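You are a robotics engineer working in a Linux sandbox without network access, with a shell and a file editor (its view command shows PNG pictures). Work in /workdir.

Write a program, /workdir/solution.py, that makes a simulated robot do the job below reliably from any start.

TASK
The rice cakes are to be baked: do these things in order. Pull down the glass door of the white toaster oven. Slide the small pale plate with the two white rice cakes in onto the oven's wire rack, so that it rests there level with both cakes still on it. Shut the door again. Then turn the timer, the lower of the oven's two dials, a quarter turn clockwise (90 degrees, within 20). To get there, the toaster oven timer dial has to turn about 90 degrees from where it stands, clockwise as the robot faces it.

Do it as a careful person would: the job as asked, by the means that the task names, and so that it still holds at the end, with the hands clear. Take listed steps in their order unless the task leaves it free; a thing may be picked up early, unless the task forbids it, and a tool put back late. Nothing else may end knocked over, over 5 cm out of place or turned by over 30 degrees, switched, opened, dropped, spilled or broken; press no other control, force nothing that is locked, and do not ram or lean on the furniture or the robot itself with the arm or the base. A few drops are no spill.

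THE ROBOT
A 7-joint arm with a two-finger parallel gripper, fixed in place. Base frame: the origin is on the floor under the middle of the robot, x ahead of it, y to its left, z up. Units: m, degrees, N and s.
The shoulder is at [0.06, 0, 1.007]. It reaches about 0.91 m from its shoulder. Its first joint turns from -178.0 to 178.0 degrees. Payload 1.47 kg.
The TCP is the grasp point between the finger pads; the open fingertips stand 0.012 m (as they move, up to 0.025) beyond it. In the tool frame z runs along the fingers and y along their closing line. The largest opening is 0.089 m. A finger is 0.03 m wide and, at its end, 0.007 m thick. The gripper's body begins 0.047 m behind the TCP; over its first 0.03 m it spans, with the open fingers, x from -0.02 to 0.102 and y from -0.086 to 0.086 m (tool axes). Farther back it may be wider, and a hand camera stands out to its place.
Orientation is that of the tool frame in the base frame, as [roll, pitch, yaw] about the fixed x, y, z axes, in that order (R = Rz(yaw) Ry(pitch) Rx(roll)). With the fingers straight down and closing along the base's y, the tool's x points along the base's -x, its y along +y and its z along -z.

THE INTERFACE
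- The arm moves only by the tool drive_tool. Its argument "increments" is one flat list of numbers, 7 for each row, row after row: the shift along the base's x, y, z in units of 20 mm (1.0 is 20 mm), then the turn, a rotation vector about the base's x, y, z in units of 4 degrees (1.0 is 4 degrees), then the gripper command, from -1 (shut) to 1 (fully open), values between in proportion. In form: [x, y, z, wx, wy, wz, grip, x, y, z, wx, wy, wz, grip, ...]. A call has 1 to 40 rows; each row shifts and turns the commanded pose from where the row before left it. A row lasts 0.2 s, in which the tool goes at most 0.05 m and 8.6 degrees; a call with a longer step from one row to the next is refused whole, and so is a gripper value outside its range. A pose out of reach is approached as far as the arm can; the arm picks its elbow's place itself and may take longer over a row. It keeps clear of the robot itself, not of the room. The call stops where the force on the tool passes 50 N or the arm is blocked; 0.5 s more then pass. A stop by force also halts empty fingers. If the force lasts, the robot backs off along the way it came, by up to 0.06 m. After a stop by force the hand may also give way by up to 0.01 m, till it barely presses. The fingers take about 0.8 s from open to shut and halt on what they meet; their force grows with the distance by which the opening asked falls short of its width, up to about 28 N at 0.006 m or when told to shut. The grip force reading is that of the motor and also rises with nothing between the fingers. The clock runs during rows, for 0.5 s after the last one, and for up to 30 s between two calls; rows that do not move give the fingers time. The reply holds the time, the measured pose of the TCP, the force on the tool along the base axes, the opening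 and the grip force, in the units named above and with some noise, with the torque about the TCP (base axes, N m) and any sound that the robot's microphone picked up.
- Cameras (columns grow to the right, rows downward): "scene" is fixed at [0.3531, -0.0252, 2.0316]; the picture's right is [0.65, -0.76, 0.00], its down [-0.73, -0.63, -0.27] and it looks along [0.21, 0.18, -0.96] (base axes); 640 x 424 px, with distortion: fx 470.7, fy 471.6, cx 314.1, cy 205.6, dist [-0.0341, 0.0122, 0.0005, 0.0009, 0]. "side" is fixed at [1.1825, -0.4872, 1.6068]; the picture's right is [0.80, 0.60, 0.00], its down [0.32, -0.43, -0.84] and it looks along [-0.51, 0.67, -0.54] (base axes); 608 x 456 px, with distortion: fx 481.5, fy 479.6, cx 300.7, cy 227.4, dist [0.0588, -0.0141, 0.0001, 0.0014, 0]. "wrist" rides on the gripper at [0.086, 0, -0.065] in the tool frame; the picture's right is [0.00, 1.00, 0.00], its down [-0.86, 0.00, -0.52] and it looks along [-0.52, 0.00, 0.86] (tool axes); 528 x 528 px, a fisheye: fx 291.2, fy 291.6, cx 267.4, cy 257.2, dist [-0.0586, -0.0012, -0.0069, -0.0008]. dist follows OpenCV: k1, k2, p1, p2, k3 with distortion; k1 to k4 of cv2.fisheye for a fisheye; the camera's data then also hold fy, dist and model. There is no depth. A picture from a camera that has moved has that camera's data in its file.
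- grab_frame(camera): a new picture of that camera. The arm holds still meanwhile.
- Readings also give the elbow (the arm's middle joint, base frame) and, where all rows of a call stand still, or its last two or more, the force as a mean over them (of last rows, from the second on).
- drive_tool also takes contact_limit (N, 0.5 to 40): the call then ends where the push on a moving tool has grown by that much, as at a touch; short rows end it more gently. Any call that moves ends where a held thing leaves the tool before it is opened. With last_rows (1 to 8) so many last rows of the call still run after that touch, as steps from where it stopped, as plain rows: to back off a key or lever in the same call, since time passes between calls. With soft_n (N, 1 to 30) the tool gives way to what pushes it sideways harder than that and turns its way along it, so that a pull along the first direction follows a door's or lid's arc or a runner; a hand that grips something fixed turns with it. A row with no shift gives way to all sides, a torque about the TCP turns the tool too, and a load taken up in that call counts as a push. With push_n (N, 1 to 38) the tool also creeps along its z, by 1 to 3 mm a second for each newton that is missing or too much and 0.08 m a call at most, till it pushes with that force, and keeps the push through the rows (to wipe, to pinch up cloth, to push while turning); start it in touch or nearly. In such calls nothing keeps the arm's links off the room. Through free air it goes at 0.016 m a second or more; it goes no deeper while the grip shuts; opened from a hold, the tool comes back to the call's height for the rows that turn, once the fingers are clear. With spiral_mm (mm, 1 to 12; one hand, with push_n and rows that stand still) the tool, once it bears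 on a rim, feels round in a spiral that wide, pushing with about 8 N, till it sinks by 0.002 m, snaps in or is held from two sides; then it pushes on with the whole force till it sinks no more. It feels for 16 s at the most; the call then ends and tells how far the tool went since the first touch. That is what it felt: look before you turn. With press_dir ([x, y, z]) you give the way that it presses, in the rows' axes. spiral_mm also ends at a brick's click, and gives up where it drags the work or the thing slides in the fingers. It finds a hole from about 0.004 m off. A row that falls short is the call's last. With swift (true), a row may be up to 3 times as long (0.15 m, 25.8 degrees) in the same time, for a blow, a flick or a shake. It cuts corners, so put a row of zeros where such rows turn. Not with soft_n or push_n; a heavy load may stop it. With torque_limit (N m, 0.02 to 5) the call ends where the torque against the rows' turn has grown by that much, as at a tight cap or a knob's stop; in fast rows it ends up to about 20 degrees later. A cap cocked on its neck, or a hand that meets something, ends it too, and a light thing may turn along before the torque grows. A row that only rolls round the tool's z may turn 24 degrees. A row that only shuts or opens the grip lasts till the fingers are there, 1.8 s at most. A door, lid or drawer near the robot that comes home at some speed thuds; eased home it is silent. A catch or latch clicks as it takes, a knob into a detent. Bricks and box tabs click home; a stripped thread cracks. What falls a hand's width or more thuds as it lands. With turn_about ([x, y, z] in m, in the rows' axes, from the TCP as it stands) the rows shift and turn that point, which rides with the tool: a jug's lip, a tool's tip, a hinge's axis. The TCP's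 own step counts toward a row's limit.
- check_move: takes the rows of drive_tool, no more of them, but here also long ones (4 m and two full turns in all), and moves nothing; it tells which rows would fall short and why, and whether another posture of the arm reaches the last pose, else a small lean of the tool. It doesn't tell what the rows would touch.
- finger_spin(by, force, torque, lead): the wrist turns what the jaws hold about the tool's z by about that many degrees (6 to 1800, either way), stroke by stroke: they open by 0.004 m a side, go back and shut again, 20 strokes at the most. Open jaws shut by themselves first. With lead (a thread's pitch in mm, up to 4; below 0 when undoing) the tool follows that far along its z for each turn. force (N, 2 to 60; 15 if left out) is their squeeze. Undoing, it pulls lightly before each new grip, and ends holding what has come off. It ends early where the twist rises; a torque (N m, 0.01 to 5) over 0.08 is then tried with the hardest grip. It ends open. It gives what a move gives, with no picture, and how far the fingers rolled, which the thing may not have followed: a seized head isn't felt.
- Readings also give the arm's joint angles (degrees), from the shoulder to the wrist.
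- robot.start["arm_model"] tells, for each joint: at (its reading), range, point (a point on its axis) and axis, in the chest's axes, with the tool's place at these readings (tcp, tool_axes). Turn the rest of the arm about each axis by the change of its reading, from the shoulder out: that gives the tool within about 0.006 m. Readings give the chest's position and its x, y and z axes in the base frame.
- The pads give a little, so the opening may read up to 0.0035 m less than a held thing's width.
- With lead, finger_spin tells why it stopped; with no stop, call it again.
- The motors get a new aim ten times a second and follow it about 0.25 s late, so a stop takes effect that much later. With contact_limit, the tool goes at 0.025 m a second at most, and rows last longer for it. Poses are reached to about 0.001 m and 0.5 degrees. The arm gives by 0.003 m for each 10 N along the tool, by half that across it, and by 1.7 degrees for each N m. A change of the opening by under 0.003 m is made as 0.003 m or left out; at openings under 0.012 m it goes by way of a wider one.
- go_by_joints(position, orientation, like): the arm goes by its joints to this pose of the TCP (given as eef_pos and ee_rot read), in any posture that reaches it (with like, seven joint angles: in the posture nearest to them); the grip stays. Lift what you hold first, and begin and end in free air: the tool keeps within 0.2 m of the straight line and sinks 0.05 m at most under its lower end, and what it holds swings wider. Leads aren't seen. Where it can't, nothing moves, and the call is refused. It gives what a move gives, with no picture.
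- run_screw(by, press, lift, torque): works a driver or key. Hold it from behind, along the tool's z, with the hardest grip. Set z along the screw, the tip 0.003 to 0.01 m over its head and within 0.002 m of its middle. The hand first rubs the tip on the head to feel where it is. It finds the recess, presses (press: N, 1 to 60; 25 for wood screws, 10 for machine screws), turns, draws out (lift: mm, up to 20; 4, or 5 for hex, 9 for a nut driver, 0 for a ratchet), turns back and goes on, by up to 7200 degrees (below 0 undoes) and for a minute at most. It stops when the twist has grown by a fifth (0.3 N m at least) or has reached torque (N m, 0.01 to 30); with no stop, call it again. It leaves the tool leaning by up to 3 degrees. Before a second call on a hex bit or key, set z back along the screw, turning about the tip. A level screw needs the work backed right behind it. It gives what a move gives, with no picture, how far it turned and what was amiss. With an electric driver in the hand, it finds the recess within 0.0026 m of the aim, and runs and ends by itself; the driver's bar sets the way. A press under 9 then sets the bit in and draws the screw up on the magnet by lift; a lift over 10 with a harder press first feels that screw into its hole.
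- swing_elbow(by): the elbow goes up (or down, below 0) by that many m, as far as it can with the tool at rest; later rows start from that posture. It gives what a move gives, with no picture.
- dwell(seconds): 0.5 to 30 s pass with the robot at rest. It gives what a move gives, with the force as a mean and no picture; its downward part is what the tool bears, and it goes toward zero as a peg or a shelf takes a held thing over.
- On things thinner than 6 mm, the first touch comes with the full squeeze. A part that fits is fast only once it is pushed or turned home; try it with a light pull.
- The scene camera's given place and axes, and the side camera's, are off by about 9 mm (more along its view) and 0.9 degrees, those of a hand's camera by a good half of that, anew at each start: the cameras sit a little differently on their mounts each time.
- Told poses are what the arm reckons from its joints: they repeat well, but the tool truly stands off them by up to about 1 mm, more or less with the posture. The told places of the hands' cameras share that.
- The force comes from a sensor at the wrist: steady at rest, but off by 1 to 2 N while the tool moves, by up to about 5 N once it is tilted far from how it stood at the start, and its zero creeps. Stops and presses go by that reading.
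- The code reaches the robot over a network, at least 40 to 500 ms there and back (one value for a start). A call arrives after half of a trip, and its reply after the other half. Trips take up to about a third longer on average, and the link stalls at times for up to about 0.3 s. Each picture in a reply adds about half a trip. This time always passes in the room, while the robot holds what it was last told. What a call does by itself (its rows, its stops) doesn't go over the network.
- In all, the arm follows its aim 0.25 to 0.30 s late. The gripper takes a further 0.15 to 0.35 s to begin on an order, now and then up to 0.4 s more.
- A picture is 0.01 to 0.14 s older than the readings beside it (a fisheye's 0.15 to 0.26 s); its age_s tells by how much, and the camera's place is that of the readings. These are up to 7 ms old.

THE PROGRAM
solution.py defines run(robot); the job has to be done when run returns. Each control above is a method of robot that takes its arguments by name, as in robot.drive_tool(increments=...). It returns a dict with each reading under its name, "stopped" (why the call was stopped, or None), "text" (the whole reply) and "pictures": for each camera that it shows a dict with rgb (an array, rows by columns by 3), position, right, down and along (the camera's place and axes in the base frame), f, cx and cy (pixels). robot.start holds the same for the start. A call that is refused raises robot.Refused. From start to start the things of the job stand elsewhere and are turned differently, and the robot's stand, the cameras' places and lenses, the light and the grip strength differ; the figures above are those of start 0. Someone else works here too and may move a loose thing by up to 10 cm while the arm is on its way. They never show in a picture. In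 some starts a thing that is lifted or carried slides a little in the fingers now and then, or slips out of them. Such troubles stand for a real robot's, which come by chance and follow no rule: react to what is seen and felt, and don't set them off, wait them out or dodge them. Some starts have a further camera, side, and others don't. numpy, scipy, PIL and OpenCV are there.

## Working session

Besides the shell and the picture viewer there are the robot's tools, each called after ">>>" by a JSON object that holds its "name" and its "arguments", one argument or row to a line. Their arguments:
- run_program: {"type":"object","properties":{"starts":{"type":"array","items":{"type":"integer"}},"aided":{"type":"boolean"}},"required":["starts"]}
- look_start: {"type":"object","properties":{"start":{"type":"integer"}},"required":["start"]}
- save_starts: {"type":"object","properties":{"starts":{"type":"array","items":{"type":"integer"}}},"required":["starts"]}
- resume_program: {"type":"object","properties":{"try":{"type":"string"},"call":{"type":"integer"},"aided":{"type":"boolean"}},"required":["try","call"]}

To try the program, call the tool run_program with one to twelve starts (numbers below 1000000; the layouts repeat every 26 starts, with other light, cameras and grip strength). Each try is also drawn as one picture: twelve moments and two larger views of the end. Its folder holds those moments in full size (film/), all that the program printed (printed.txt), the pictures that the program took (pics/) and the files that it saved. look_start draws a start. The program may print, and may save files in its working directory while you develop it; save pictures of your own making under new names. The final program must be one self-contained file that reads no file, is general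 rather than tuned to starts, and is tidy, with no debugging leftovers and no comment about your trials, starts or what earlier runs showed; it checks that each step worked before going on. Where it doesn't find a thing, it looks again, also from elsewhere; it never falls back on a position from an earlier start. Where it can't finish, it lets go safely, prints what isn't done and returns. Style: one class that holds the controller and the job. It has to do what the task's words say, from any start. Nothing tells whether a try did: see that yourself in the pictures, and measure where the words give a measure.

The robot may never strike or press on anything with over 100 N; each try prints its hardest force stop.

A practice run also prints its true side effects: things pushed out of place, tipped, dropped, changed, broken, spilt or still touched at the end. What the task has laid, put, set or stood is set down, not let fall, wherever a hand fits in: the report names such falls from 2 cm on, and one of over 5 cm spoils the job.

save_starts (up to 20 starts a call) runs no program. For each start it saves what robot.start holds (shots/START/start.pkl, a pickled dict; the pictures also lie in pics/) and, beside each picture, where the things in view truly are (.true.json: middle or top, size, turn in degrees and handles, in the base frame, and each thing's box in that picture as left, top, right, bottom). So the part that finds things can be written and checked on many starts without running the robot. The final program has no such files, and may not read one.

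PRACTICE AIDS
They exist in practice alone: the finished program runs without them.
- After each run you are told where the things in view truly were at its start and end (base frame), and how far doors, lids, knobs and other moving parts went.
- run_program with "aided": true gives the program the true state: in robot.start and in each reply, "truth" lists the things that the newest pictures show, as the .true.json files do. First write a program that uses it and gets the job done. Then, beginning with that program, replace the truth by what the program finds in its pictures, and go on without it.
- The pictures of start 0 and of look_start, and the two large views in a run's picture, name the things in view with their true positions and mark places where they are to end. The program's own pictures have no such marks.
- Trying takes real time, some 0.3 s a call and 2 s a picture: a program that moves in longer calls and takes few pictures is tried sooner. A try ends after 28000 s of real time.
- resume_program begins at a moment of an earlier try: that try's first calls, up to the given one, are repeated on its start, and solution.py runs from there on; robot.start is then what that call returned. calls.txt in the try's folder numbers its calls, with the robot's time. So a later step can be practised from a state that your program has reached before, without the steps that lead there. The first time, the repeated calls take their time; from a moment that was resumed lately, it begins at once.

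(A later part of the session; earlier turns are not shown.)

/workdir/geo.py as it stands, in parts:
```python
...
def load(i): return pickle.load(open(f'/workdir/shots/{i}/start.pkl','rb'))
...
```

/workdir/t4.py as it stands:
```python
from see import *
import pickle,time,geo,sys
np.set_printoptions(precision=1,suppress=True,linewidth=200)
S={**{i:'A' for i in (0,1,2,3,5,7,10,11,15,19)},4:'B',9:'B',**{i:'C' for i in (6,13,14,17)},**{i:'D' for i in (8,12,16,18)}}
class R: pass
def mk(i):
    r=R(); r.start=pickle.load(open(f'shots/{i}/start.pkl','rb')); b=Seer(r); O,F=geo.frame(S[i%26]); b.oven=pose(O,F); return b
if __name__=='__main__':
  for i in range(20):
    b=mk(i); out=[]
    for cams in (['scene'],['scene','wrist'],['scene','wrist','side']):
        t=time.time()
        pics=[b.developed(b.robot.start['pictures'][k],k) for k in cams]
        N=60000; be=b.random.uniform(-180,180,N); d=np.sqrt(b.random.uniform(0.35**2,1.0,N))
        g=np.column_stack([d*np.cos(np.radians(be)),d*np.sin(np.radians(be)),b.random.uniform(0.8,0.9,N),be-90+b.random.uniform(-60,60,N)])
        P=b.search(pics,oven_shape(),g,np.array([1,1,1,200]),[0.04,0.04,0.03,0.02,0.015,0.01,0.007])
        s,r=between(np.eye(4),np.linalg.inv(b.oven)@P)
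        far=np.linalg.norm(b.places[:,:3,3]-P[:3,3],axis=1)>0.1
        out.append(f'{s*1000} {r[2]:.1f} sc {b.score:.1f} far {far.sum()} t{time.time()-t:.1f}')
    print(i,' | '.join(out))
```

```bash
cd /workdir && cat -n final.py | sed -n 330,700p; cat spy.py; cat lg.sh; cat body.py; cat t10.py
```

```text
   330	    def rate_path(self, joints, path):
   331	        """The least leeway that each posture meets while the tool follows the path from its first pose on."""
   332	        joints, worst = joints.copy(), np.minimum(1, self.leeway(joints))
   333	        for goal in divided(path[0], path[1:], 0.025, 8):
   334	            alive = worst > 0
   335	            if not alive.any():
   336	                break
   337	            moved, miss = self.follow(joints[alive], self.oven @ goal, 3)
   338	            calm = 2 - np.abs(moved - joints[alive]).max(axis=1) / 20
   339	            worst[alive] = np.minimum.reduce([worst[alive], self.leeway(moved), calm, 1.5 - miss / 0.001])
   340	            joints[alive] = moved
   341	        return worst
   342	
   343	    def rate_change(self, start, end):
   344	        """The least leeway on the even ways between postures, not counting that their ends may be near things."""
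   345	        start, end = np.broadcast_arrays(np.atleast_2d(start), end)
   346	        lack = [np.maximum(0, 1 - self.leeway(joints, True)) for joints in (start, end)]
   347	        worst = np.ones(len(end))
   348	        for part in np.linspace(0.03, 0.97, 30):
   349	            excused = lack[0] * (1 - part) ** 6 + lack[1] * part ** 6
   350	            worst = np.minimum(worst, self.leeway(start + part * (end - start), True) + excused)
   351	        return worst
   352	
   353	    def plan(self, path):
   354	        """The leeway of the best posture for the path, and the postures that lead there, that one included."""
   355	        seeds = np.vstack([self.joints, self.random.uniform(*self.joint_range, (400, 7))])
   356	        ends, miss = self.follow(seeds, self.oven @ path[0], 40)
   357	        ends = ends[miss < 3e-4]
   358	        on_path = self.rate_path(ends, path) if len(ends) else np.zeros(1)
   359	        if on_path.max() <= 0.05:
   360	            return 0.0, []
   361	        good = np.flatnonzero(on_path > 0.6 * on_path.max())
   362	        plans = []
   363	        for detour in (False, True):
   364	            pick = self.random.choice(good, 1000) if detour else good
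   365	            stops = [ends[pick]]
   366	            if detour:
   367	                aside = self.random.normal(size=(len(pick), 7)) * self.random.uniform(10, 70, (len(pick), 1))
   368	                stops.insert(0, np.clip((self.joints + ends[pick]) / 2 + aside, *self.joint_range))
   369	            legs = list(zip([self.joints] + stops, stops))
   370	            leeway = np.minimum.reduce([on_path[pick], *[self.rate_change(*leg) for leg in legs],
   371	                                        *[self.leeway(via, True) for via in stops[:-1]]])
   372	            merit = np.minimum(leeway, 0.9) - sum(np.linalg.norm(end - start, axis=1) for start, end in legs) / 1000
   373	            best = np.argmax(merit)
   374	            plans.append((merit[best], leeway[best], [stop[best] for stop in stops]))
   375	            if leeway[best] > 0.8 * on_path.max():
   376	                break
   377	        return max(plans, key=lambda entry: entry[0])[1:]
   378	
   379	    def change_posture(self, joints):
   380	        """Goes by the joints, in legs that are short enough to keep to the way that was rated."""
   381	        start = self.joints
   382	        for like in np.linspace(start, joints, 2 + int(np.abs(joints - start).max() / 22))[1:]:
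   383	            goal = self.kinematics(like[None])[0][0]
   384	            orientation = Rotation.from_matrix(goal[:3, :3]).as_euler("xyz", degrees=True)
   385	            try:
   386	                self.read(self.robot.go_by_joints(position=goal[:3, 3].tolist(), orientation=orientation.tolist(),
   387	                                                  like=like.tolist()))
   388	            except self.robot.Refused:
   389	                self.dead_ends.append(like)
   390	                return False
   391	            self.aim = self.tool if self.reply["stopped"] else goal
   392	            if self.reply["stopped"] or np.abs(self.joints - like).max() > 25:
   393	                return False
   394	        return True
   395	
   396	    def in_reach(self, path):
   397	        reply = self.robot.check_move(increments=self.rows([self.oven @ goal for goal in path]))
   398	        if not reply["text"].startswith("every row is in reach"):
   399	            self.dead_ends.append(self.joints)
   400	            return False
   401	        return True
   402	
   403	    def prepare(self, ways, path_of):
   404	        """Picks the first of the ways that the arm can follow with ease, else the best, and goes to its first pose."""
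   405	        self.dead_ends = []
   406	        for _ in range(6):
   407	            rated = []
   408	            for way in ways:
   409	                rated.append((*self.plan(path_of(way)), way))
   410	                if rated[-1][0] > 0.6:
   411	                    break
   412	            leeway, postures, way = max(rated, key=lambda entry: entry[0])
   413	            if leeway <= 0:
   414	                break
   415	            if all(self.change_posture(joints) for joints in postures) and self.in_reach(path_of(way)):
   416	                return way
   417	        raise RuntimeError("no posture of the arm reaches there")
   418	
   419	    # ---- Seeing ----
   420	
   421	    def photo(self, camera="wrist"):
   422	        """A picture at rest. Its blue channel tells white things best from the wooden counter."""
   423	        self.read(self.robot.dwell(seconds=0.5))
   424	        picture = self.robot.grab_frame(camera=camera)["pictures"][camera]
   425	        blue = cv2.GaussianBlur(picture["rgb"][..., 2].astype(np.float32), (0, 0), 0.8)
   426	        return dict(picture, blue=blue, pose=camera_pose(picture), on_hand=camera == "wrist",
   427	                    opening=self.reply["opening"])
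   428	
   429	    def view_pose(self, eye, target, roll):
   430	        """The tool pose that puts the hand camera at eye, with the target in the picture above the fingers."""
   431	        sight = np.subtract(target, eye)
   432	        pitch, yaw = np.degrees([np.arctan2(-sight[2], np.hypot(*sight[:2])), np.arctan2(-sight[0], sight[1])])
   433	        return pose(eye, facing(pitch, yaw, roll) @ turn("z", 90) @ turn("x", -12)) @ np.linalg.inv(self.mount)
   434	
   435	    def looks(self, views):
   436	        """Yields the target and a picture of the hand camera for each of the views that the arm can take."""
   437	        for eye, target, rolls in views:
   438	            try:
   439	                self.prepare(rolls, lambda roll: [self.view_pose(eye, target, roll)])
   440	            except RuntimeError:
   441	                continue
   442	            yield target, self.photo()
   443	
   444	    def camera(self, picture):
   445	        return picture["pose"] @ self.mount_error if picture["on_hand"] else picture["pose"]
   446	
   447	    def pixels(self, picture, points):
   448	        """Where points in the camera's axes lie in its picture, and whether they show there."""
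   449	        x, y, z = np.moveaxis(points, -1, 0)
   450	        k = picture["dist"]
   451	        radius = np.hypot(x, y) + 1e-9
   452	        angle = np.arctan2(radius, z)
   453	        if picture["model"] == "fisheye":
   454	            scale = angle * np.polyval([*k[::-1], 1], angle ** 2) / radius
   455	            across, down = x * scale, y * scale
   456	        else:
   457	            across, down = x / z, y / z
   458	            square = across ** 2 + down ** 2
   459	            scale = np.polyval([k[4], k[1], k[0], 1], square) + 2 * (k[2] * down + k[3] * across)
   460	            across, down = across * scale + k[3] * square, down * scale + k[2] * square
   461	        pixels = np.stack([picture["f"] * across + picture["cx"], picture["fy"] * down + picture["cy"]], -1)
   462	        size = np.array(picture["blue"].shape[::-1])
   463	        seen = (angle < 1.05) & (np.abs(pixels - size / 2) < size / 2 - 4).all(-1)
   464	        if picture["on_hand"] and picture["opening"] is not None:
   465	            seen &= self.clear_of_hand(points, picture["opening"])
   466	        return pixels, seen
   467	
   468	    def clear_of_hand(self, points, opening):
   469	        """Whether the hand camera sees points, given in its axes, past the gripper."""
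   470	        mount = self.mount @ self.mount_error
   471	        eye, ray = mount[:3, 3], points @ mount[:3, :3].T
   472	        part = (0.018 - eye[0]) / np.minimum(ray[..., 0], -1e-9)
   473	        _, aside, ahead = np.moveaxis(eye + part[..., None] * ray, -1, 0)
   474	        width = opening / 2 + np.interp(ahead, [-0.045, -0.015, 0.025], [0.1, 0.03, 0.016])
   475	        between_fingers = (ahead > -0.005) & (np.abs(aside) < 0.35 * opening - 0.006)
   476	        return (part > 1) | (ahead > 0.032) | (np.abs(aside) > width) | between_fingers
   477	
   478	    def contrast(self, pictures, outline, places, width):
   479	        """For each place (base frame) of the outline: how much lighter its bright side is than its dark one."""
   480	        sides = outline[:, 0] + width * np.array([1, -1])[:, None, None] * outline[:, 2]
   481	        total = 0
   482	        for picture in pictures:
   483	            relative = np.linalg.inv(self.camera(picture)) @ places
   484	            points = sides.reshape(-1, 3) @ relative[:, :3, :3].transpose(0, 2, 1) + relative[:, None, :3, 3]
   485	            pixels, seen = self.pixels(picture, points.reshape(-1, *sides.shape))
   486	            column, row = np.moveaxis(np.where(seen[..., None], pixels + 0.5, 0).astype(int), -1, 0)
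   487	            light = np.log(picture["blue"][row, column] + 10)
   488	            total += (np.tanh(light[:, 0] - light[:, 1]) * seen.all(1)).mean(1)
   489	        return total
   490	
   491	    def search(self, pictures, outline, place, guesses, scatter, widths):
   492	        """Narrows guessed nudges of a place down to the one where the outline stands out best. Gives its contrast."""
   493	        for width in widths:
   494	            score = self.contrast(pictures, outline, self.oven @ place @ nudge(guesses), width)
   495	            best = guesses[np.argsort(-score)[:100]]
   496	            guesses = np.repeat(best, 20, axis=0) + self.random.normal(0, width / 3, (20 * len(best), 6)) * scatter
   497	        return place @ nudge(best[0]), score.max()
   498	
   499	    def around(self, span, count):
   500	        return self.random.uniform(-1, 1, (count, 6)) * span
   501	
   502	    def fit(self, pictures, outline, place, spread, reaches, calibrate=False, fingers=False):
   503	        """Pulls an outline from its place onto the edges in the pictures. Also gives the share that lies on edges.
   504	
   505	        With calibrate the hand camera's mount is corrected too, if asked with the help of the open fingers.
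   506	        """
   507	        scale = np.r_[spread, MOUNT_SPREAD * calibrate]
   508	        views = [(picture, outline, self.oven @ place, 1) for picture in pictures]
   509	        if fingers:
   510	            views.append((dict(pictures[0], pose=self.mount, opening=None), OPEN_FINGERS, np.eye(4), 0))
   511	
   512	        def image_of(view, points, change):
   513	            picture, _, anchor, loose = view
   514	            camera = self.camera(picture) @ nudge(change[6:] * scale[6:])
   515	            placed = anchor @ nudge(change[:6] * scale[:6] * loose)
   516	            return self.pixels(picture, apply(np.linalg.inv(camera) @ placed, points))
   517	
   518	        def match(view, change, reach):
   519	            picture, edges, anchor, _ = view
   520	            eye = apply(np.linalg.inv(anchor), picture["pose"][:3, 3])
   521	            points, along, bright, _ = edges[((eye - edges[:, 0]) * edges[:, 3]).sum(1) > 0].transpose(1, 0, 2)
   522	            pixels, seen = image_of(view, points, change)
   523	            along, bright = (image_of(view, points + 1e-4 * way, change)[0] - pixels for way in (along, bright))
   524	            normals = along @ [[0, 1], [-1, 0]] / np.linalg.norm(along, axis=1, keepdims=True)
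   525	            normals *= np.sign((bright * normals).sum(1, keepdims=True))
   526	            offsets, rise = strongest_rise(picture["blue"], pixels, normals, reach)
   527	            good = seen & (rise > 0.03)
   528	            return view, points[good], normals[good], (pixels + offsets[:, None] * normals)[good], seen.sum()
   529	
   530	        def misses(change):
   531	            return np.concatenate([((image_of(view, points, change)[0] - found) * normals).sum(1)
   532	                                   for view, points, normals, found, _ in matches])
   533	
   534	        change = np.zeros(12)
   535	        for reach in reaches:
   536	            matches = [match(view, change, reach) for view in views]
   537	            change = least_squares(lambda guess: np.r_[np.arcsinh(misses(guess) * 6 / reach), guess], change).x
   538	        support = (np.abs(misses(change)) < 1.5).sum() / max(20, sum(entry[-1] for entry in matches))
   539	        self.mount_error = self.mount_error @ nudge(change[6:] * scale[6:])
   540	        return place @ nudge(change[:6] * scale[:6]), support
   541	
   542	    # ---- Finding the oven ----
   543	
   544	    def spot_oven(self):
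   545	        """Finds the oven roughly, anywhere around the robot. The arm swings aside if it hides the view."""
   546	        self.oven, self.mount_error = np.eye(4), np.eye(4)
   547	        pivot = pose(self.joint_points[0])
   548	        for swing in (0, 25, -25, -25):
   549	            if swing:
   550	                self.move(*[pivot @ pose((0, 0, 0), turn("z", swing * part)) @ np.linalg.inv(pivot) @ self.tool
   551	                            for part in (0.25, 0.5, 0.75, 1)])
   552	            pictures = [self.photo(camera) for camera in self.robot.start["pictures"]]
   553	            bearing, squared, height, skew = self.random.uniform((-180, 0.12, 0.8, -60), (180, 1, 0.9, 60), (60000, 4)).T
   554	            ground = np.sqrt(squared) * np.exp(1j * np.radians(bearing))
   555	            guesses = np.column_stack([ground.real, ground.imag, height, 0 * skew, 0 * skew, bearing - 90 + skew])
   556	            place, score = self.search(pictures, OVEN_BODY, np.eye(4), guesses, (1, 1, 1, 0, 0, 200),
   557	                                       (0.04, 0.04, 0.03, 0.02, 0.015, 0.01, 0.007))
   558	            if score > 0.42:
   559	                self.oven = place
   560	                return pictures
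   561	        raise RuntimeError("it is not in sight")
   562	
   563	    def find_oven(self):
   564	        """Measures the oven's place, and the hand camera's mount with it, from several sides."""
   565	        overview, pictures = self.spot_oven(), []
   566	        spread = (0.02, 0.02, 0.02, 0, 0, 2)
   567	        for _, picture in self.looks(OVEN_VIEWS):
   568	            pictures.append(picture)
   569	            if len(pictures) <= 2:
   570	                guesses = self.around((0.06, 0.06, 0.07, 0, 0, 4), 8000)
   571	                self.oven = self.oven @ self.search(overview + 3 * pictures, OVEN_BODY, np.eye(4), guesses,
   572	                                                    (1, 1, 1, 0, 0, 100), (0.02, 0.015, 0.01, 0.007, 0.005))[0]
   573	            self.oven = self.oven @ self.fit(pictures, OVEN_FRONT, np.eye(4), spread, (16, 12, 8, 5, 3),
   574	                                             calibrate=len(pictures) > 2)[0]
   575	        if len(pictures) < 3:
   576	            raise RuntimeError("the arm cannot look at it from enough sides")
   577	        place, support = self.fit(pictures, OVEN_FRONT, np.eye(4), spread, (9, 6, 4, 3), calibrate=True, fingers=True)
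   578	        self.oven = self.oven @ place
   579	        if support < 0.7:
   580	            raise RuntimeError("its outline does not fit the pictures")
   581	
   582	    # ---- The door ----
   583	
   584	    @staticmethod
   585	    def bar_pose(way, angle):
   586	        """The tool on the door's bar. The bar turns between the pads, and a yawed hand keeps the wrist off the base."""
   587	        side, yaw, roll = way
   588	        place = HINGE + turn("x", angle) @ (BAR + 0.06 * side * X - HINGE)
   589	        pitch = np.interp(angle, [35, DOOR_OPEN], [30, np.interp(yaw, [16, 38], [5, -5])])
   590	        yaw = np.interp(angle, [25, 55], [min(yaw, 20), yaw])
   591	        return backed(pose(place, turn("x", -pitch) @ facing(0, side * yaw, roll)), 0.008)
   592	
   593	    def bar_angle(self):
   594	        """The door's angle, as the tool on its bar tells it."""
   595	        held, shut = backed(self.here, -0.008)[:3, 3] - HINGE, BAR - HINGE
   596	        return np.degrees(np.arctan2(-held[1], held[2]) - np.arctan2(-shut[1], shut[2]))
   597	
   598	    def arc(self, way, start, end):
   599	        return [self.bar_pose(way, angle) for angle in np.linspace(start, end, 2 + int(abs(end - start) / 4))]
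   600	
   601	    def off_bar(self, way, angle):
   602	        """From the bar back, up and to a place from which the hand camera sees the door."""
   603	        back = backed(self.bar_pose(way, angle), 0.03)
   604	        clear = shifted(back, -0.028 * Y)
   605	        raised = shifted(clear, min(0.13, 0.29 - clear[2, 3]) * Z)
   606	        pitched = turn("x", np.interp(angle, [35, DOOR_OPEN], [0, -25])) @ clear[:3, :3]
   607	        return [back, clear, raised, pose((clear[0, 3], -0.17, 0.29), pitched)]
   608	
   609	    def door_path(self, way, start, end):
   610	        return self.off_bar(way, start)[::-1] + self.arc(way, start, end) + self.off_bar(way, end)
   611	
   612	    def door_ways(self):
   613	        shoulder = apply(np.linalg.inv(self.oven), self.joint_points[0])
   614	        far = 1 if shoulder[0] < BAR[0] else -1
   615	        return [(side, yaw, roll) for yaw in (24, 12, 38, 48, 0) for side in (far, -far) for roll in (-90, 90)]
   616	
   617	    def swing_door(self, end):
   618	        """Takes the door by its bar to an angle: gripped near the latch, else loosely caged between the fingers."""
   619	        start, self.door_goal = self.door, end
   620	        way = self.prepare(self.door_ways(), lambda way: self.door_path(way, start, end))
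   621	        self.jaws(0.03)
   622	        try:
   623	            self.travel(*self.off_bar(way, start)[2:0:-1])
   624	            self.travel(self.off_bar(way, start)[0], self.bar_pose(way, start), step=0.005, contact_limit=10)
   625	            self.take("door's bar", 0.007, 0.017)
   626	            if end > start:
   627	                self.travel(*self.arc(way, start, max(start, 22)), step=0.008)
   628	                self.jaws(0.02)
   629	                self.travel(*self.arc(way, max(start, 22), end + 0.5), step=0.008, settle=2)
   630	            else:
   631	                self.jaws(0.02)
   632	                self.travel(*self.arc(way, start, min(start, 12)), step=0.008)
   633	                self.jaws(0.0)
   634	                self.travel(*self.arc(way, min(start, 12), end - 0.4), step=0.003, settle=2)
   635	            self.take("door's bar", 0.007, 0.017)
   636	        finally:
   637	            self.door = float(np.clip(self.bar_angle(), 0, DOOR_OPEN))
   638	            self.jaws(0.03)
   639	            self.move(*self.off_bar(way, self.door)[:2], step=0.012)
   640	            self.move(*self.off_bar(way, self.door)[2:])
   641	            picture = self.photo()
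   642	
   643	    # ---- The plate ----
   644	
   645	    @staticmethod
   646	    def rim_pose(roll, pitch=WALL_SLOPE, lift=0.0):
   647	        """The tool on the plate's near rim, in the plate's frame."""
   648	        place = NEAR_RIM + lift * turn("x", -pitch) @ Z
   649	        return backed(pose(place, facing(pitch, 0, roll)), FINGER_LENGTH - 0.019)
   650	
   651	    def approach(self, foot, way):
   652	        """Tool poses from above the plate to its rim."""
   653	        yaw, _, roll = way
   654	        grasp = upright(foot, yaw) @ self.rim_pose(roll, WALL_SLOPE + 3, 0.005)
   655	        return [shifted(backed(grasp, 0.05), 0.08 * Z), backed(grasp, 0.04), grasp]
   656	
   657	    @staticmethod
   658	    def route(foot, way):
   659	        """Poses of the plate from over its place, around the oven's corner, to the cavity's mouth and over the rack."""
   660	        yaw, carry_yaw, _ = way
   661	        x, y, z = RACK + 0.012 * Z
   662	        return [upright(foot + (0.01, 0, 0.02), yaw), upright((foot[0] + 0.01, -0.135, z), (yaw + carry_yaw) / 2),
   663	                upright((0.17, -0.135, z), carry_yaw), upright((0.05, -0.12, z), carry_yaw),
   664	                upright((x, -0.08, z), carry_yaw / 2), upright((x, 0.02, z), 0), upright((x, y, z), 0)]
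   665	
   666	    def plate_path(self, foot, way):
   667	        return self.approach(foot, way) + [plate @ self.rim_pose(way[2]) for plate in self.route(foot, way)]
   668	
   669	    def plate_ways(self, foot):
   670	        """The grips of the plate that keep the hand off the oven."""
   671	        def gap(way):
   672	            return min((box_distance(apply(tool, HAND_BALLS[:, :3]), OVEN_BOX) - HAND_BALLS[:, 3]).min()
   673	                       for tool in self.plate_path(foot, way)[:5])
   674	
   675	        ways = [(yaw, carry_yaw, roll) for roll in (90, -90) for yaw in (0, 10, -15, 20, -30, -45)
   676	                for carry_yaw in (0, 25, 45, -25)]
   677	        return [way for way in ways if gap(way) > 0.005]
   678	
   679	    def plate_near(self, picture, foot, span):
   680	        """The place of the plate that stands near foot, or None."""
   681	        place, _ = self.search([picture], PLATE_RIM, pose(foot), self.around((span, span, 0, 0, 0, 0), 5000),
   682	                               (1, 1, 0, 0, 0, 0), (0.012, 0.008, 0.005))
   683	        place, support = self.fit([picture], PLATE_RIM, place, (0.01, 0.01, 0, 0, 0, 0), (6, 4, 3))
   684	        return place[:3, 3] if support > 0.5 else None
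   685	
   686	    def find_plate(self):
   687	        for target, picture in self.looks(PLATE_VIEWS):
   688	            foot = self.plate_near(picture, target, 0.2)
   689	            if foot is not None:
   690	                return foot
   691	        raise RuntimeError("the plate is not in sight")
   692	
   693	    def reach_plate(self):
   694	        """Brings the open fingers before the rim, following the plate if it is moved. Gives its place and the way."""
   695	        foot = self.find_plate()
   696	        self.jaws(0.02)
   697	        for _ in range(4):
   698	            way = self.prepare(self.plate_ways(foot), lambda way: self.plate_path(foot, way))
   699	            above, before, _ = self.approach(foot, way)
   700	            seen = self.plate_near(self.photo(), foot, 0.12)


import sys, pickle
np.set_printoptions(precision=1, suppress=True, linewidth=200)
LOG = open('log.txt', 'w')
def log(*a): print(*a, file=LOG, flush=True)
class Spy:
    def __init__(s, robot):
        s.r = robot; s.start = robot.start; s.Refused = robot.Refused; s.T = {}; s.b = None; s.n = 0; s.note(robot.start); s.shots = []
        if 'wrist' not in (s.start.get('pictures') or {}):
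            s.start = dict(s.start); s.start['pictures'] = {}
            for cam in ('scene', 'wrist'):
                rep = robot.grab_frame(camera=cam); s.note(rep); s.start['pictures'].update(rep['pictures'])
    def note(s, rep):
        tr = rep.get('truth') or []
        s.fresh = tr
        for t in tr: s.T[t['name']] = t
    def __getattr__(s, name):
        def call(**kw):
            s.n += 1
            try: rep = getattr(s.r, name)(**kw)
            except s.Refused as e:
                log(s.n, 'REFUSED', name, e); raise
            s.note(rep)
            who = sys._getframe(1)
            while who.f_code.co_name in ('move', 'travel', 'jaws', 'change_posture', 'prepare', 'in_reach', 'looks', 'photo', 'take', 'carry', '<genexpr>', '<listcomp>') and who.f_back: who = who.f_back
            tag = f'{s.n} {who.f_code.co_name}:{name[:5]}'
            if name == 'grab_frame':
                log(tag, kw['camera'], s.state())
                if s.b is not None: s.shots.append(dict(n=s.n, who=who.f_code.co_name, camera=kw['camera'], picture=rep['pictures'][kw['camera']], truth=s.fresh, oven=s.b.oven, true_oven=s.true_oven(), mount=s.b.mount, mount_error=s.b.mount_error, tool=s.b.tool, opening=s.b.reply['opening'], hold=s.b.hold))
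            elif name == 'dwell' and kw['seconds'] < 0.6: pass
            elif 'eef_pos' in rep and s.b is not None:
                O = s.b.oven; L = apply(np.linalg.inv(O), rep['eef_pos']) * 1000
                extra = [l for l in rep['text'].split('\n') if not l.startswith(('time', 'eef', 'ee_', 'wrist_f', 'ft_', 'opening', 'gripper', 'joint', 'elbow', 'chest', 'mean force', 'truth'))]
                dev = f" dev={np.abs(np.array(kw['like'])-rep['joint angles']).max():.0f}" if 'like' in kw else ''
                log(f"{tag} t={rep['time']} L={L} F={O[:3,:3].T@rep['wrist_force']} T={O[:3,:3].T@rep['ft_torque']*100} o={rep['opening']*1000:.1f} q={np.round(rep['joint angles']).astype(int).tolist()}{dev} {' '.join(extra)}")
            elif name == 'check_move' and not rep['text'].startswith('every'): log(tag, rep['text'])
            return rep
        return call
    def true_oven(s):
        d = s.T.get('toaster oven door')
        if d is None: return None
        a = np.array(d['axis']); a /= np.linalg.norm(a)
        return pose([d['pivot'][0], d['pivot'][1], 0.85], np.array([a, [-a[1], a[0], 0], [0, 0, 1]]).T)
    def state(s):
        if s.true_oven() is None: return ''
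        I = np.linalg.inv(s.true_oven()); out = []
        for t in s.fresh:
            if t['name'] == 'small plate': out.append(f"plate {apply(I, t['centre']) * 1000} tilt {t['tilt']}")
            if t['name'] == 'toaster oven door': out.append(f"door {t['now']}")
            if t['name'] == 'toaster oven timer dial': out.append(f"dial {t['now']}")
        return 'TRUE ' + ' '.join(out)
def show(P):
    s, r = between(np.eye(4), P); return f'{s*1000} {r}'
class Logged(Baker):
    def plan(s, path):
        r = super().plan(path); log('   plan', round(r[0], 2), len(r[1])); return r
    def prepare(s, ways, path_of):
        w = super().prepare(ways, path_of); log('   WAY', w); return w
    def search(s, *a, **k):
        r = super().search(*a, **k); log('   search', show(r[0]), 'score', round(r[1], 2)); return r
    def fit(s, *a, **k):
        r = super().fit(*a, **k); log('   fit', show(r[0]), 'support', round(r[1], 2)); return r
    def find_oven(s):
        super().find_oven(); T = s.robot.true_oven()
        log('   OVEN err', show(np.linalg.inv(T) @ s.oven) if T is not None else show(s.oven), 'mount', show(s.mount_error))
    def attempt(s, name, step):
        log('== ', name); ok = super().attempt(name, step); log('== ', name, ok); return ok
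def run(robot):
    spy = Spy(robot); b = Logged(spy); spy.b = b
    try: b.run()
    finally: pickle.dump(dict(shots=spy.shots, start=spy.start), open('shots.pkl', 'wb'))
#!/bin/bash
# brief view of a log
sed -E 's/ T=\[[^]]*\]//; s/ q=\[[^]]*\]//' "$1/log.txt" | grep -v "go_by.*dev=[0-9] " | grep -v "^   plan" | cut -c1-${2:-150}
def run(robot):
    spy = Spy(robot); b = Baker(spy); b.oven = spy.true_oven(); b.grip = -1; I = np.linalg.inv(b.oven)
    def tell(tag):
        spy.grab_frame(camera='wrist'); p = spy.T['small plate']; c = apply(I, p['centre'])
        print(tag, b.reply['time'], 'tcp', b.here[:3, 3] * 1000, 'rel', (c - b.here[:3, 3]) * 1000, 'tilt', p['tilt'], 'o', round(b.reply['opening'] * 1000, 1), 'g', b.reply['gripper_force'], b.reply['stopped'])
    tell('0'); h = b.here
    for k in range(1, 13):
        b.move(shifted(h, np.array([0, -0.21, 0.104]) / 0.234 * 0.008 * k)); tell(k)
        if b.reply['opening'] < 0.001: break
import final,pickle,time,geo
from final import *
from t4 import S
np.set_printoptions(precision=1,suppress=True,linewidth=200)
class R: pass
def mk(i,start=None):
    r=R(); r.start=start or pickle.load(open(f'shots/{i}/start.pkl','rb')); b=Baker(r); O,F=geo.frame(S[i%26]); b.oven=pose(O,F); return b
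if __name__=='__main__':
  for i in (0,4,6,8):
    b=mk(i)
    for way in [(p,r) for p in (0,15) for r in (0,180)]:
        P=b.dial_path(way,0,93); J,m=b.follow(b.random.uniform(*b.joint_range,(400,7)),b.oven@P[0],40); J=J[m<3e-4]
        print(S[i],'dial',way,b.rate_path(J,P).max().round(2),end=' | ')
    b.door_is_down=True; print()
    for yaw in (0,12,24,38,48):
      for side in (1,-1):
        for roll in (-90,90):
            way=(side,yaw,roll); P=b.off_bar(way,0)[::-1]+b.arc(way,0,88)+b.off_bar(way,88); J,m=b.follow(b.random.uniform(*b.joint_range,(400,7)),b.oven@P[0],40); J=J[m<3e-4]
            v=b.rate_path(J,P).max()
            if v>0: print(way,v.round(2),end=' ')
    print()
```

```bash
cd /workdir && cat -n final.py | sed -n 700,860p; ls runs | tail -30; ls
```

```text
   700	            seen = self.plate_near(self.photo(), foot, 0.12)
   701	            if seen is not None and np.linalg.norm(seen - foot) < 0.02:
   702	                foot = seen
   703	                got_there = self.move(self.approach(foot, way)[1], step=0.005, contact_limit=4)
   704	                seen = self.plate_near(self.photo(), foot, 0.12)
   705	                if got_there and seen is not None and np.linalg.norm(seen - foot) < 0.02:
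   706	                    return seen, way
   707	                self.travel(above)
   708	            foot = self.find_plate() if seen is None else seen
   709	        raise RuntimeError("the hand did not get to the plate's rim")
   710	
   711	    def check_hold(self):
   712	        """Measures how the plate sits in the fingers."""
   713	        picture = self.photo()
   714	        if not 0.0015 < picture["opening"] < 0.007:
   715	            raise RuntimeError("the plate has left the fingers")
   716	        expected = self.here @ np.linalg.inv(self.hold)
   717	        place, support = self.fit([picture], PLATE_RIM, expected, (0.01, 0.01, 0.01, 5, 5, 0), (16, 10, 6, 4, 3))
   718	        if support < 0.5:
   719	            raise RuntimeError("the plate does not sit right in the fingers")
   720	        self.hold = np.linalg.inv(place) @ self.here
   721	
   722	    def carry(self, *plates, **options):
   723	        return self.move(*[plate @ self.hold for plate in plates], **options)
   724	
   725	    def let_go(self):
   726	        """Opens the fingers and draws them low over the rim and away."""
   727	        self.hold = None
   728	        self.jaws(0.014)
   729	        start = self.here
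   730	        back = -np.r_[start[:2, 2], 0] / np.linalg.norm(start[:2, 2])
   731	        self.move(*[shifted(start, distance * back + rise * Z)
   732	                    for distance, rise in ((0, 0.003), (0.02, 0.011), (0.06, 0.011))], step=0.004)
   733	        self.move(shifted(start, 0.14 * back + 0.1 * Z))
   734	
   735	    def load_plate(self):
   736	        foot, way = self.reach_plate()
   737	        route = self.route(foot, way)
   738	        try:
   739	            self.travel(self.approach(foot, way)[1], step=0.005)
   740	            self.move(self.approach(foot, way)[2], step=0.005, contact_limit=4)
   741	            self.take("plate's rim", 0.0015, 0.007)
   742	            self.hold = self.rim_pose(way[2])
   743	            self.photo()
   744	            self.carry(route[0], step=0.005)
   745	            self.check_hold()
   746	            self.carry(*route[1:5], step=0.02)
   747	            self.check_hold()
   748	            self.carry(*route[5:], step=0.005, contact_limit=4)
   749	            self.photo()
   750	            self.move(shifted(self.here, -0.025 * Z), step=0.001, contact_limit=3)
   751	        finally:
   752	            self.let_go()
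   753	        picture = self.photo()
   754	        place, support = self.fit([picture], PLATE_RIM, pose(RACK), (0.01, 0.01, 0.01, 5, 5, 0), (10, 6, 4, 3))
   755	
   756	    # ---- The timer ----
   757	
   758	    @staticmethod
   759	    def dial_pose(way, angle, gap=0.0):
   760	        """The tool astride the timer's ridge, with the fingertips that far from the dial's face."""
   761	        pitch, roll = way
   762	        return backed(pose(TIMER - gap * Y, turn("y", angle) @ facing(pitch, 0, roll)), FINGER_LENGTH)
   763	
   764	    def dial_path(self, way, start, end):
   765	        before = shifted(self.dial_pose((way[0] + 10, way[1]), start, 0.08), 0.03 * Z)
   766	        return [before, self.dial_pose(way, start, 0.03), *[self.dial_pose(way, angle)
   767	                for angle in np.linspace(start, end, 10)], self.dial_pose(way, end, 0.06)]
   768	
   769	    def timer_angle(self, picture):
   770	        """The clockwise angle of the timer's white mark from upright, or None."""
   771	        place, score = self.search([picture], TIMER_MARK, pose(TIMER), self.around((0.002, 0, 0.002, 0, 180, 0), 8000),
   772	                                   (0.5, 0, 0.5, 0, 3000, 0), (0.0015, 0.0013, 0.0013))
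   773	        return np.degrees(np.arctan2(place[0, 2], place[2, 2])) if score > 0.3 else None
   774	
   775	    def set_timer(self):
   776	        start, end = 0.0, 93.0
   777	        way = self.prepare([(pitch, roll) for pitch in (0, 15) for roll in (0, 180)],
   778	                           lambda way: self.dial_path(way, start, end))
   779	        self.jaws(0.022)
   780	        self.travel(self.dial_pose(way, start, 0.03))
   781	        self.timer_angle(self.photo())
   782	        try:
   783	            self.move(self.dial_pose(way, start, -0.006), step=0.002, contact_limit=3)
   784	            gap = self.dial_pose(way, start)[1, 3] - self.here[1, 3] + 0.002
   785	            self.travel(self.dial_pose(way, start, gap))
   786	            self.take("timer's ridge", 0.005, 0.013)
   787	            self.travel(*[self.dial_pose(way, angle, gap) for angle in np.linspace(start, end, 10)], angle=4, settle=2)
   788	        finally:
   789	            self.jaws(0.022)
   790	            self.move(shifted(self.here, -0.06 * Y), step=0.015)
   791	        self.timer_angle(self.photo())
   792	
   793	
   794	def run(robot):
   795	    Baker(robot).run()
004_start10
005_start8
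006_start8
007_start0
007_start6
008_start0
009_start0
010_start0
011_start1
011_start13
011_start14
011_start16
011_start3
011_start4
011_start5
011_start6
011_start8
011_start9
012_start0
013_start0
014_start0
014_start6
015_start0
016_start1
016_start13
016_start2
016_start3
016_start4
016_start8
017_start3
body.py
cams.py
core.py
devlib.py
devmix.py
final.py
geo.py
kin.py
lg.sh
mont.py
pics
runs
see.py
shots
solution.py
spy.py
start0
summ.py
t1.py
t10.py
t11.py
t12.py
t13.py
t2.py
t3.py
t4.py
t5.py
t6.py
t7.py
t8.py
t9.py
```

View /workdir/start0/pics/000_side.png

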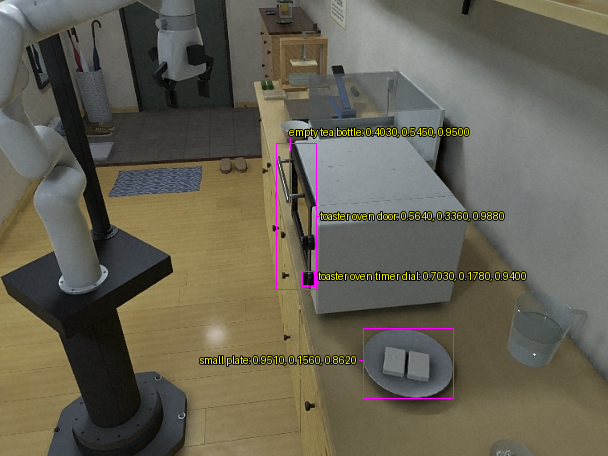

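```bash
cd /workdir && ./lg.sh runs/016_start3 230 | sed -n '/put the plate/,$p' | head -60; cat runs/017_start3/printed.txt | head -20
```

```text
==  put the plate on the rack
   WAY 90
70 find_plate:grab_ wrist TRUE door 88.0 plate [293.4  82.7  12. ] tilt 0 dial 0.0
   search [294.5  84.3   0. ] [0. 0. 0.] score 0.27
   fit [293.6  84.    0. ] [0. 0. 0.] support 1.0
71 reach_plate:drive t=98.3 L=[345.5 -41.6 228. ] F=[ 0.8  0.5 -0.4] o=20.5 
   WAY (0, 0, 90)
76 reach_plate:grab_ wrist TRUE door 88.0 plate [293.4  82.7  12. ] tilt 0 dial 0.0
   search [293.7  85.6   0. ] [0. 0. 0.] score 0.46
   fit [293.8  83.5   0. ] [0. 0. 0.] support 1.0
77 reach_plate:drive t=107.4 L=[293.2 -32.3  53.6] F=[1.6 0.8 0.1] o=20.5 
79 reach_plate:grab_ wrist TRUE door 88.0 plate [293.4  82.7  12. ] tilt 0 dial 0.0
   search [292.7  84.4   0. ] [0. 0. 0.] score 0.31
   fit [293.6  82.3   0. ] [0. 0. 0.] support 1.0
80 load_plate:drive t=110.1 L=[293.3 -33.6  53.1] F=[1.4 0.8 0.1] o=20.5 
81 load_plate:drive t=112.4 L=[294.   -2.3  29.3] F=[1.5 0.5 0.6] o=20.5 
82 load_plate:drive t=113.8 L=[294.1  -2.3  29.6] F=[2.2 0.9 0.7] o=3.3 
84 load_plate:grab_ wrist TRUE door 88.0 plate [293.4  82.7  13. ] tilt 1 dial 0.0
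85 load_plate:drive t=116.9 L=[303.8  -5.1  44.5] F=[ 1.6  0.7 -3.3] o=3.3 
87 check_hold:grab_ wrist TRUE door 88.0 plate [302.6  80.6  28. ] tilt 1 dial 0.0
   fit [303.   80.8  16.4] [-0.1 -0.4 -0. ] support 0.98
88 load_plate:drive t=120.2 L=[303.5 -86.2  85.5] F=[ 1.7  0.8 -0.2] o=0.0 stopped in row 5: the held thing left the tool; the commanded pose is now the measured one
90 check_hold:grab_ wrist TRUE door 88.0 plate [301.9  38.9  12. ] tilt 0 dial 0.0
91 let_go:drive t=123.0 L=[303.1 -86.6  85.4] F=[1.6 0.8 0. ] o=14.1 
92 let_go:drive t=127.2 L=[ 302.9 -145.7   96.5] F=[1.5 0.9 0. ] o=14.1 
93 let_go:drive t=128.7 L=[ 302.8 -225.5  185.3] F=[ 2.2  1.1 -0.2] o=14.1 
==  put the plate on the rack False
==  put the plate on the rack
   WAY 90
99 find_plate:grab_ wrist TRUE door 88.0 plate [301.9  38.9  12. ] tilt 0 dial 0.0
   search [301.1  38.5   0. ] [0. 0. 0.] score 0.33
   fit [301.9  40.4   0. ] [0. 0. 0.] support 1.0
100 reach_plate:drive t=137.5 L=[345.4 -42.  228.3] F=[ 0.6  0.5 -0.5] o=20.0 
   WAY (0, 0, 90)
105 reach_plate:grab_ wrist TRUE door 88.0 plate [301.9  38.9  12. ] tilt 0 dial 0.0
   search [303.1  42.    0. ] [0. 0. 0.] score 0.47
   fit [302.2  40.    0. ] [0. 0. 0.] support 0.98
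106 reach_plate:drive t=146.4 L=[302.2 -76.1  53.1] F=[1.4 0.8 0. ] o=20.0 
108 reach_plate:grab_ wrist TRUE door 88.0 plate [301.9  38.9  12. ] tilt 0 dial 0.0
   search [299.8  40.9   0. ] [0. 0. 0.] score 0.35
   fit [302.5  38.9   0. ] [0. 0. 0.] support 1.0
109 load_plate:drive t=149.1 L=[301.9 -77.1  53.3] F=[1.3 0.6 0. ] o=20.0 
110 load_plate:drive t=151.4 L=[302.8 -46.3  29.6] F=[ 1.7  0.6 -0.2] o=20.0 
111 load_plate:drive t=153.0 L=[302.7 -46.3  29.6] F=[ 1.8  0.7 -0.1] o=3.3 
113 load_plate:grab_ wrist TRUE door 88.0 plate [301.9  38.9  12. ] tilt 0 dial 0.0
114 load_plate:drive t=156.0 L=[312.4 -49.5  44.3] F=[ 1.3  0.7 -3.4] o=3.3 
116 check_hold:grab_ wrist TRUE door 88.0 plate [311.1  36.8  27. ] tilt 1 dial 0.0
   fit [311.2  39.3  14.3] [-0.1  0.2  0.1] support 1.0
117 load_plate:drive t=159.4 L=[ 312.3 -138.7  100.7] F=[1.3 0.9 0.1] o=0.0 stopped in row 6: the held thing left the tool; the commanded pose is now the measured one
119 check_hold:grab_ wrist TRUE door 88.0 plate [311.8 -14.8  12. ] tilt 0 dial 0.0
120 let_go:drive t=162.2 L=[ 312.  -138.9  100.7] F=[ 1.6  0.8 -0.1] o=14.1 
121 let_go:drive t=166.4 L=[ 312.  -199.2  111.8] F=[ 1.5  0.8 -0.3] o=14.1 
122 let_go:drive t=167.9 L=[ 311.3 -279.   200.3] F=[1.9 0.6 0.1] o=14.1 
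==  put the plate on the rack False
==  put the plate on the rack
   WAY 90
128 find_plate:grab_ wrist TRUE door 88.0 plate [311.8 -14.8  12. ] tilt 0 dial 0.0
   search [313.  -13.4   0. ] [0. 0. 0.] score 0.33
   fit [312.3 -13.7   0. ] [0. 0. 0.] support 1.0
129 reach_plate:drive t=175.2 L=[345.2 -42.5 227.9] F=[ 0.6  0.6 -0.7] o=20.0 
0 118.3 tcp [303.5  -4.4  45.2] rel [ -0.8  85.  -17.2] tilt 1 o 3.3 g 25.7 None
1 119.7 tcp [303.  -11.7  48.6] rel [ -1.1  84.5 -16.6] tilt 1 o 3.3 g 25.3 None
2 121.1 tcp [303.1 -18.2  51.8] rel [ -1.1  84.  -16.8] tilt 1 o 3.3 g 25.8 None
3 122.5 tcp [303.4 -26.4  55.7] rel [ -1.5  85.1 -16.7] tilt 1 o 3.3 g 25.5 None
4 124.6 tcp [303.3 -33.1  60.3] rel [ -0.   84.7 -35.3] tilt 13 o 4.8 g 25.8 None
5 126.0 tcp [303.5 -40.4  65. ] rel [ -0.1  85.  -35. ] tilt 12 o 4.8 g 26.1 None
6 128.1 tcp [303.1 -47.2  67.3] rel [ -0.4  85.4 -34.3] tilt 12 o 4.8 g 26.9 None
7 129.3 tcp [303.  -54.5  70. ] rel [ -1.1  84.9 -34. ] tilt 12 o 4.8 g 26.3 None
8 130.6 tcp [303.3 -61.5  74.8] rel [ -0.7  84.1 -34.8] tilt 12 o 4.8 g 27.1 None
9 131.8 tcp [302.6 -69.2  78. ] rel [  0.1  84.8 -35. ] tilt 12 o 4.8 g 25.9 None
10 133.2 tcp [303.4 -77.   81.8] rel [ -0.8  82.7 -49.8] tilt 23 o 5.5 g 8.3 None
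11 134.5 tcp [302.7 -83.2  84.1] rel [  0.6  81.1 -49.1] tilt 23 o 5.5 g 26.7 None
12 135.8 tcp [303.8 -90.9  89.7] rel [ -0.5  81.7 -48.7] tilt 23 o 5.5 g 27.3 None
```

```bash
cd /workdir && ./lg.sh runs/016_start4 200 | sed -n '/put the plate/,$p' | sed -n 14,40p; cat shots/3/pics/*scene.true.json | python3 -c "
import json,sys
for t in json.load(sys.stdin): print(t)" | cut -c1-400
```

```text
   search [296.2 140.3   0. ] [0. 0. 0.] score 0.26
   fit [299.1 138.9   0. ] [0. 0. 0.] support 0.78
85 load_plate:drive t=106.7 L=[300.3  22.6  53.8] F=[0.5 0.6 0.1] o=20.4 
86 load_plate:drive t=108.9 L=[300.2  54.6  30.4] F=[0.6 0.1 1.3] o=19.9 
87 load_plate:drive t=110.3 L=[299.7  54.7  30.4] F=[ 0.2 -0.4  1.6] o=6.0 
89 load_plate:grab_ wrist TRUE door 88.0 plate [300. 141.  13.] tilt 1 dial 0.0
90 load_plate:drive t=112.9 L=[310.   50.9  44.9] F=[ 0.2  0.9 -3.7] o=6.0 
92 check_hold:grab_ wrist TRUE door 88.0 plate [310. 138.  29.] tilt 1 dial 0.0
   fit [309.  135.3  18.1] [-0.6  0.4 -0. ] support 0.81
93 load_plate:drive t=122.6 L=[ -40.6 -164.5  149.7] F=[ 0.1  0.8 -3.1] o=9.1 
95 check_hold:grab_ wrist TRUE door 88.0 plate [-41. -77. 109.] tilt 18 dial 0.0
96 let_go:drive t=125.8 L=[ -39.9 -164.6  148. ] F=[ 0.2  0.4 -0.3] o=13.7 
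97 let_go:drive t=129.8 L=[ -38.2 -224.8  157.4] F=[-0.1  0.6 -0.4] o=13.7 
98 let_go:drive t=131.2 L=[ -38.5 -305.   247. ] F=[0.2 0.6 0. ] o=13.7 
==  put the plate on the rack False
==  put the plate on the rack
107 find_plate:go_by t=142.3 L=[   9.  -268.3  473.2] F=[-0.   0.3  0.1] o=13.7 dev=22 
108 find_plate:go_by t=144.1 L=[  80.9 -180.9  419. ] F=[0.1 0.2 0. ] o=13.7 dev=40 
   WAY 90
114 find_plate:grab_ wrist TRUE door 88.0 plate [-40. -99.  45.] tilt 2 dial 0.0
   search [583.2 265.5   0. ] [0. 0. 0.] score 0.11
   fit [578.3 263.5   0. ] [0. 0. 0.] support 0.28
   WAY 0
121 find_plate:grab_ wrist TRUE door 88.0 plate [-40. -99.  45.] tilt 2 dial 0.0
   search [399.2 412.3   0. ] [0. 0. 0.] score 0.08
   fit [401.2 408.4   0. ] [0. 0. 0.] support 0.21
   WAY 0
time_s
things
```

```bash
cd /workdir && ls runs/016_start3 runs/016_start3/film runs/016_start3/pics | head -70; cat mont.py; python3 -c "
import json
d=json.load(open([__import__('glob').glob('shots/3/pics/*scene.true.json')][0][0]))
for t in d['things']: print(t)" | cut -c1-500
```

```text
runs/016_start3:
calls.txt
film
film.png
log.txt
pics
printed.txt
shots.pkl
solution.py

runs/016_start3/film:
00_0s.png
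01_13s.png
02_24s.png
03_42s.png
04_59s.png
05_87s.png
06_98s.png
07_120s.png
08_142s.png
09_166s.png
10_186s.png
11_206s.png

runs/016_start3/pics:
000_scene.json
000_scene.png
000_side.json
000_side.png
000_wrist.json
000_wrist.png
002_scene.json
002_scene.png
004_wrist.json
004_wrist.png
006_side.json
006_side.png
016_wrist.json
016_wrist.png
022_wrist.json
022_wrist.png
032_wrist.json
032_wrist.png
042_wrist.json
042_wrist.png
075_wrist.json
075_wrist.png
084_wrist.json
084_wrist.png
091_wrist.json
091_wrist.png
095_wrist.json
095_wrist.png
101_wrist.json
101_wrist.png
104_wrist.json
104_wrist.png
108_wrist.json
108_wrist.png
119_wrist.json
119_wrist.png
126_wrist.json
126_wrist.png
129_wrist.json
129_wrist.png
135_wrist.json
135_wrist.png
139_wrist.json
139_wrist.png
142_wrist.json
import sys
from PIL import Image
out=sys.argv[1];cols=int(sys.argv[2]);sz=int(sys.argv[3]);fs=sys.argv[4:]
ims=[Image.open(f).convert('RGB') for f in fs]
ims=[im.resize((sz,int(sz*im.size[1]/im.size[0])),Image.LANCZOS) for im in ims]
h=max(im.size[1] for im in ims)
W=Image.new('RGB',(sz*cols,h*((len(ims)+cols-1)//cols)))
for j,im in enumerate(ims): W.paste(im,((j%cols)*sz,(j//cols)*h))
W.save(out)
{'name': 'toaster oven door', 'centre': [0.564, 0.336, 0.988], 'handles': [[0.531, 0.308, 1.078]], 'moves': 'turns', 'axis': [0.71, -0.71, 0.0], 'pivot': [0.592, 0.309, 0.872], 'now': -0.0, 'shut_open': [0.0, 88.0], 'box': [189, 142, 355, 183]}
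{'name': 'small plate', 'centre': [0.858, 0.16, 0.862], 'size': [0.165, 0.167, 0.024], 'yaw': -157.0, 'tilt': 0, 'foot_top_z': [0.85, 0.874], 'box': [388, 117, 449, 185]}
{'name': 'toaster oven timer dial', 'centre': [0.703, 0.178, 0.94], 'handles': [[0.704, 0.179, 0.94]], 'moves': 'turns', 'axis': [0.71, 0.71, 0.0], 'pivot': [0.71, 0.185, 0.94], 'now': 0.0, 'shut_open': [0.0, 270.0], 'box': [360, 176, 373, 188]}
{'name': 'bottle cap', 'centre': [0.403, 0.545, 1.045], 'size': [0.032, 0.032, 0.016], 'yaw': -45.0, 'tilt': 0, 'foot_top_z': [1.037, 1.053], 'box': [145, 124, 163, 141]}
```

```bash
cd /workdir && python3 mont.py /tmp/m.png 3 528 runs/016_start3/pics/091_wrist.png runs/016_start3/pics/095_wrist.png runs/016_start3/pics/101_wrist.png runs/016_start3/film/07_120s.png runs/016_start3/film/08_142s.png runs/016_start3/film/10_186s.png
```

```text
(no output)
```

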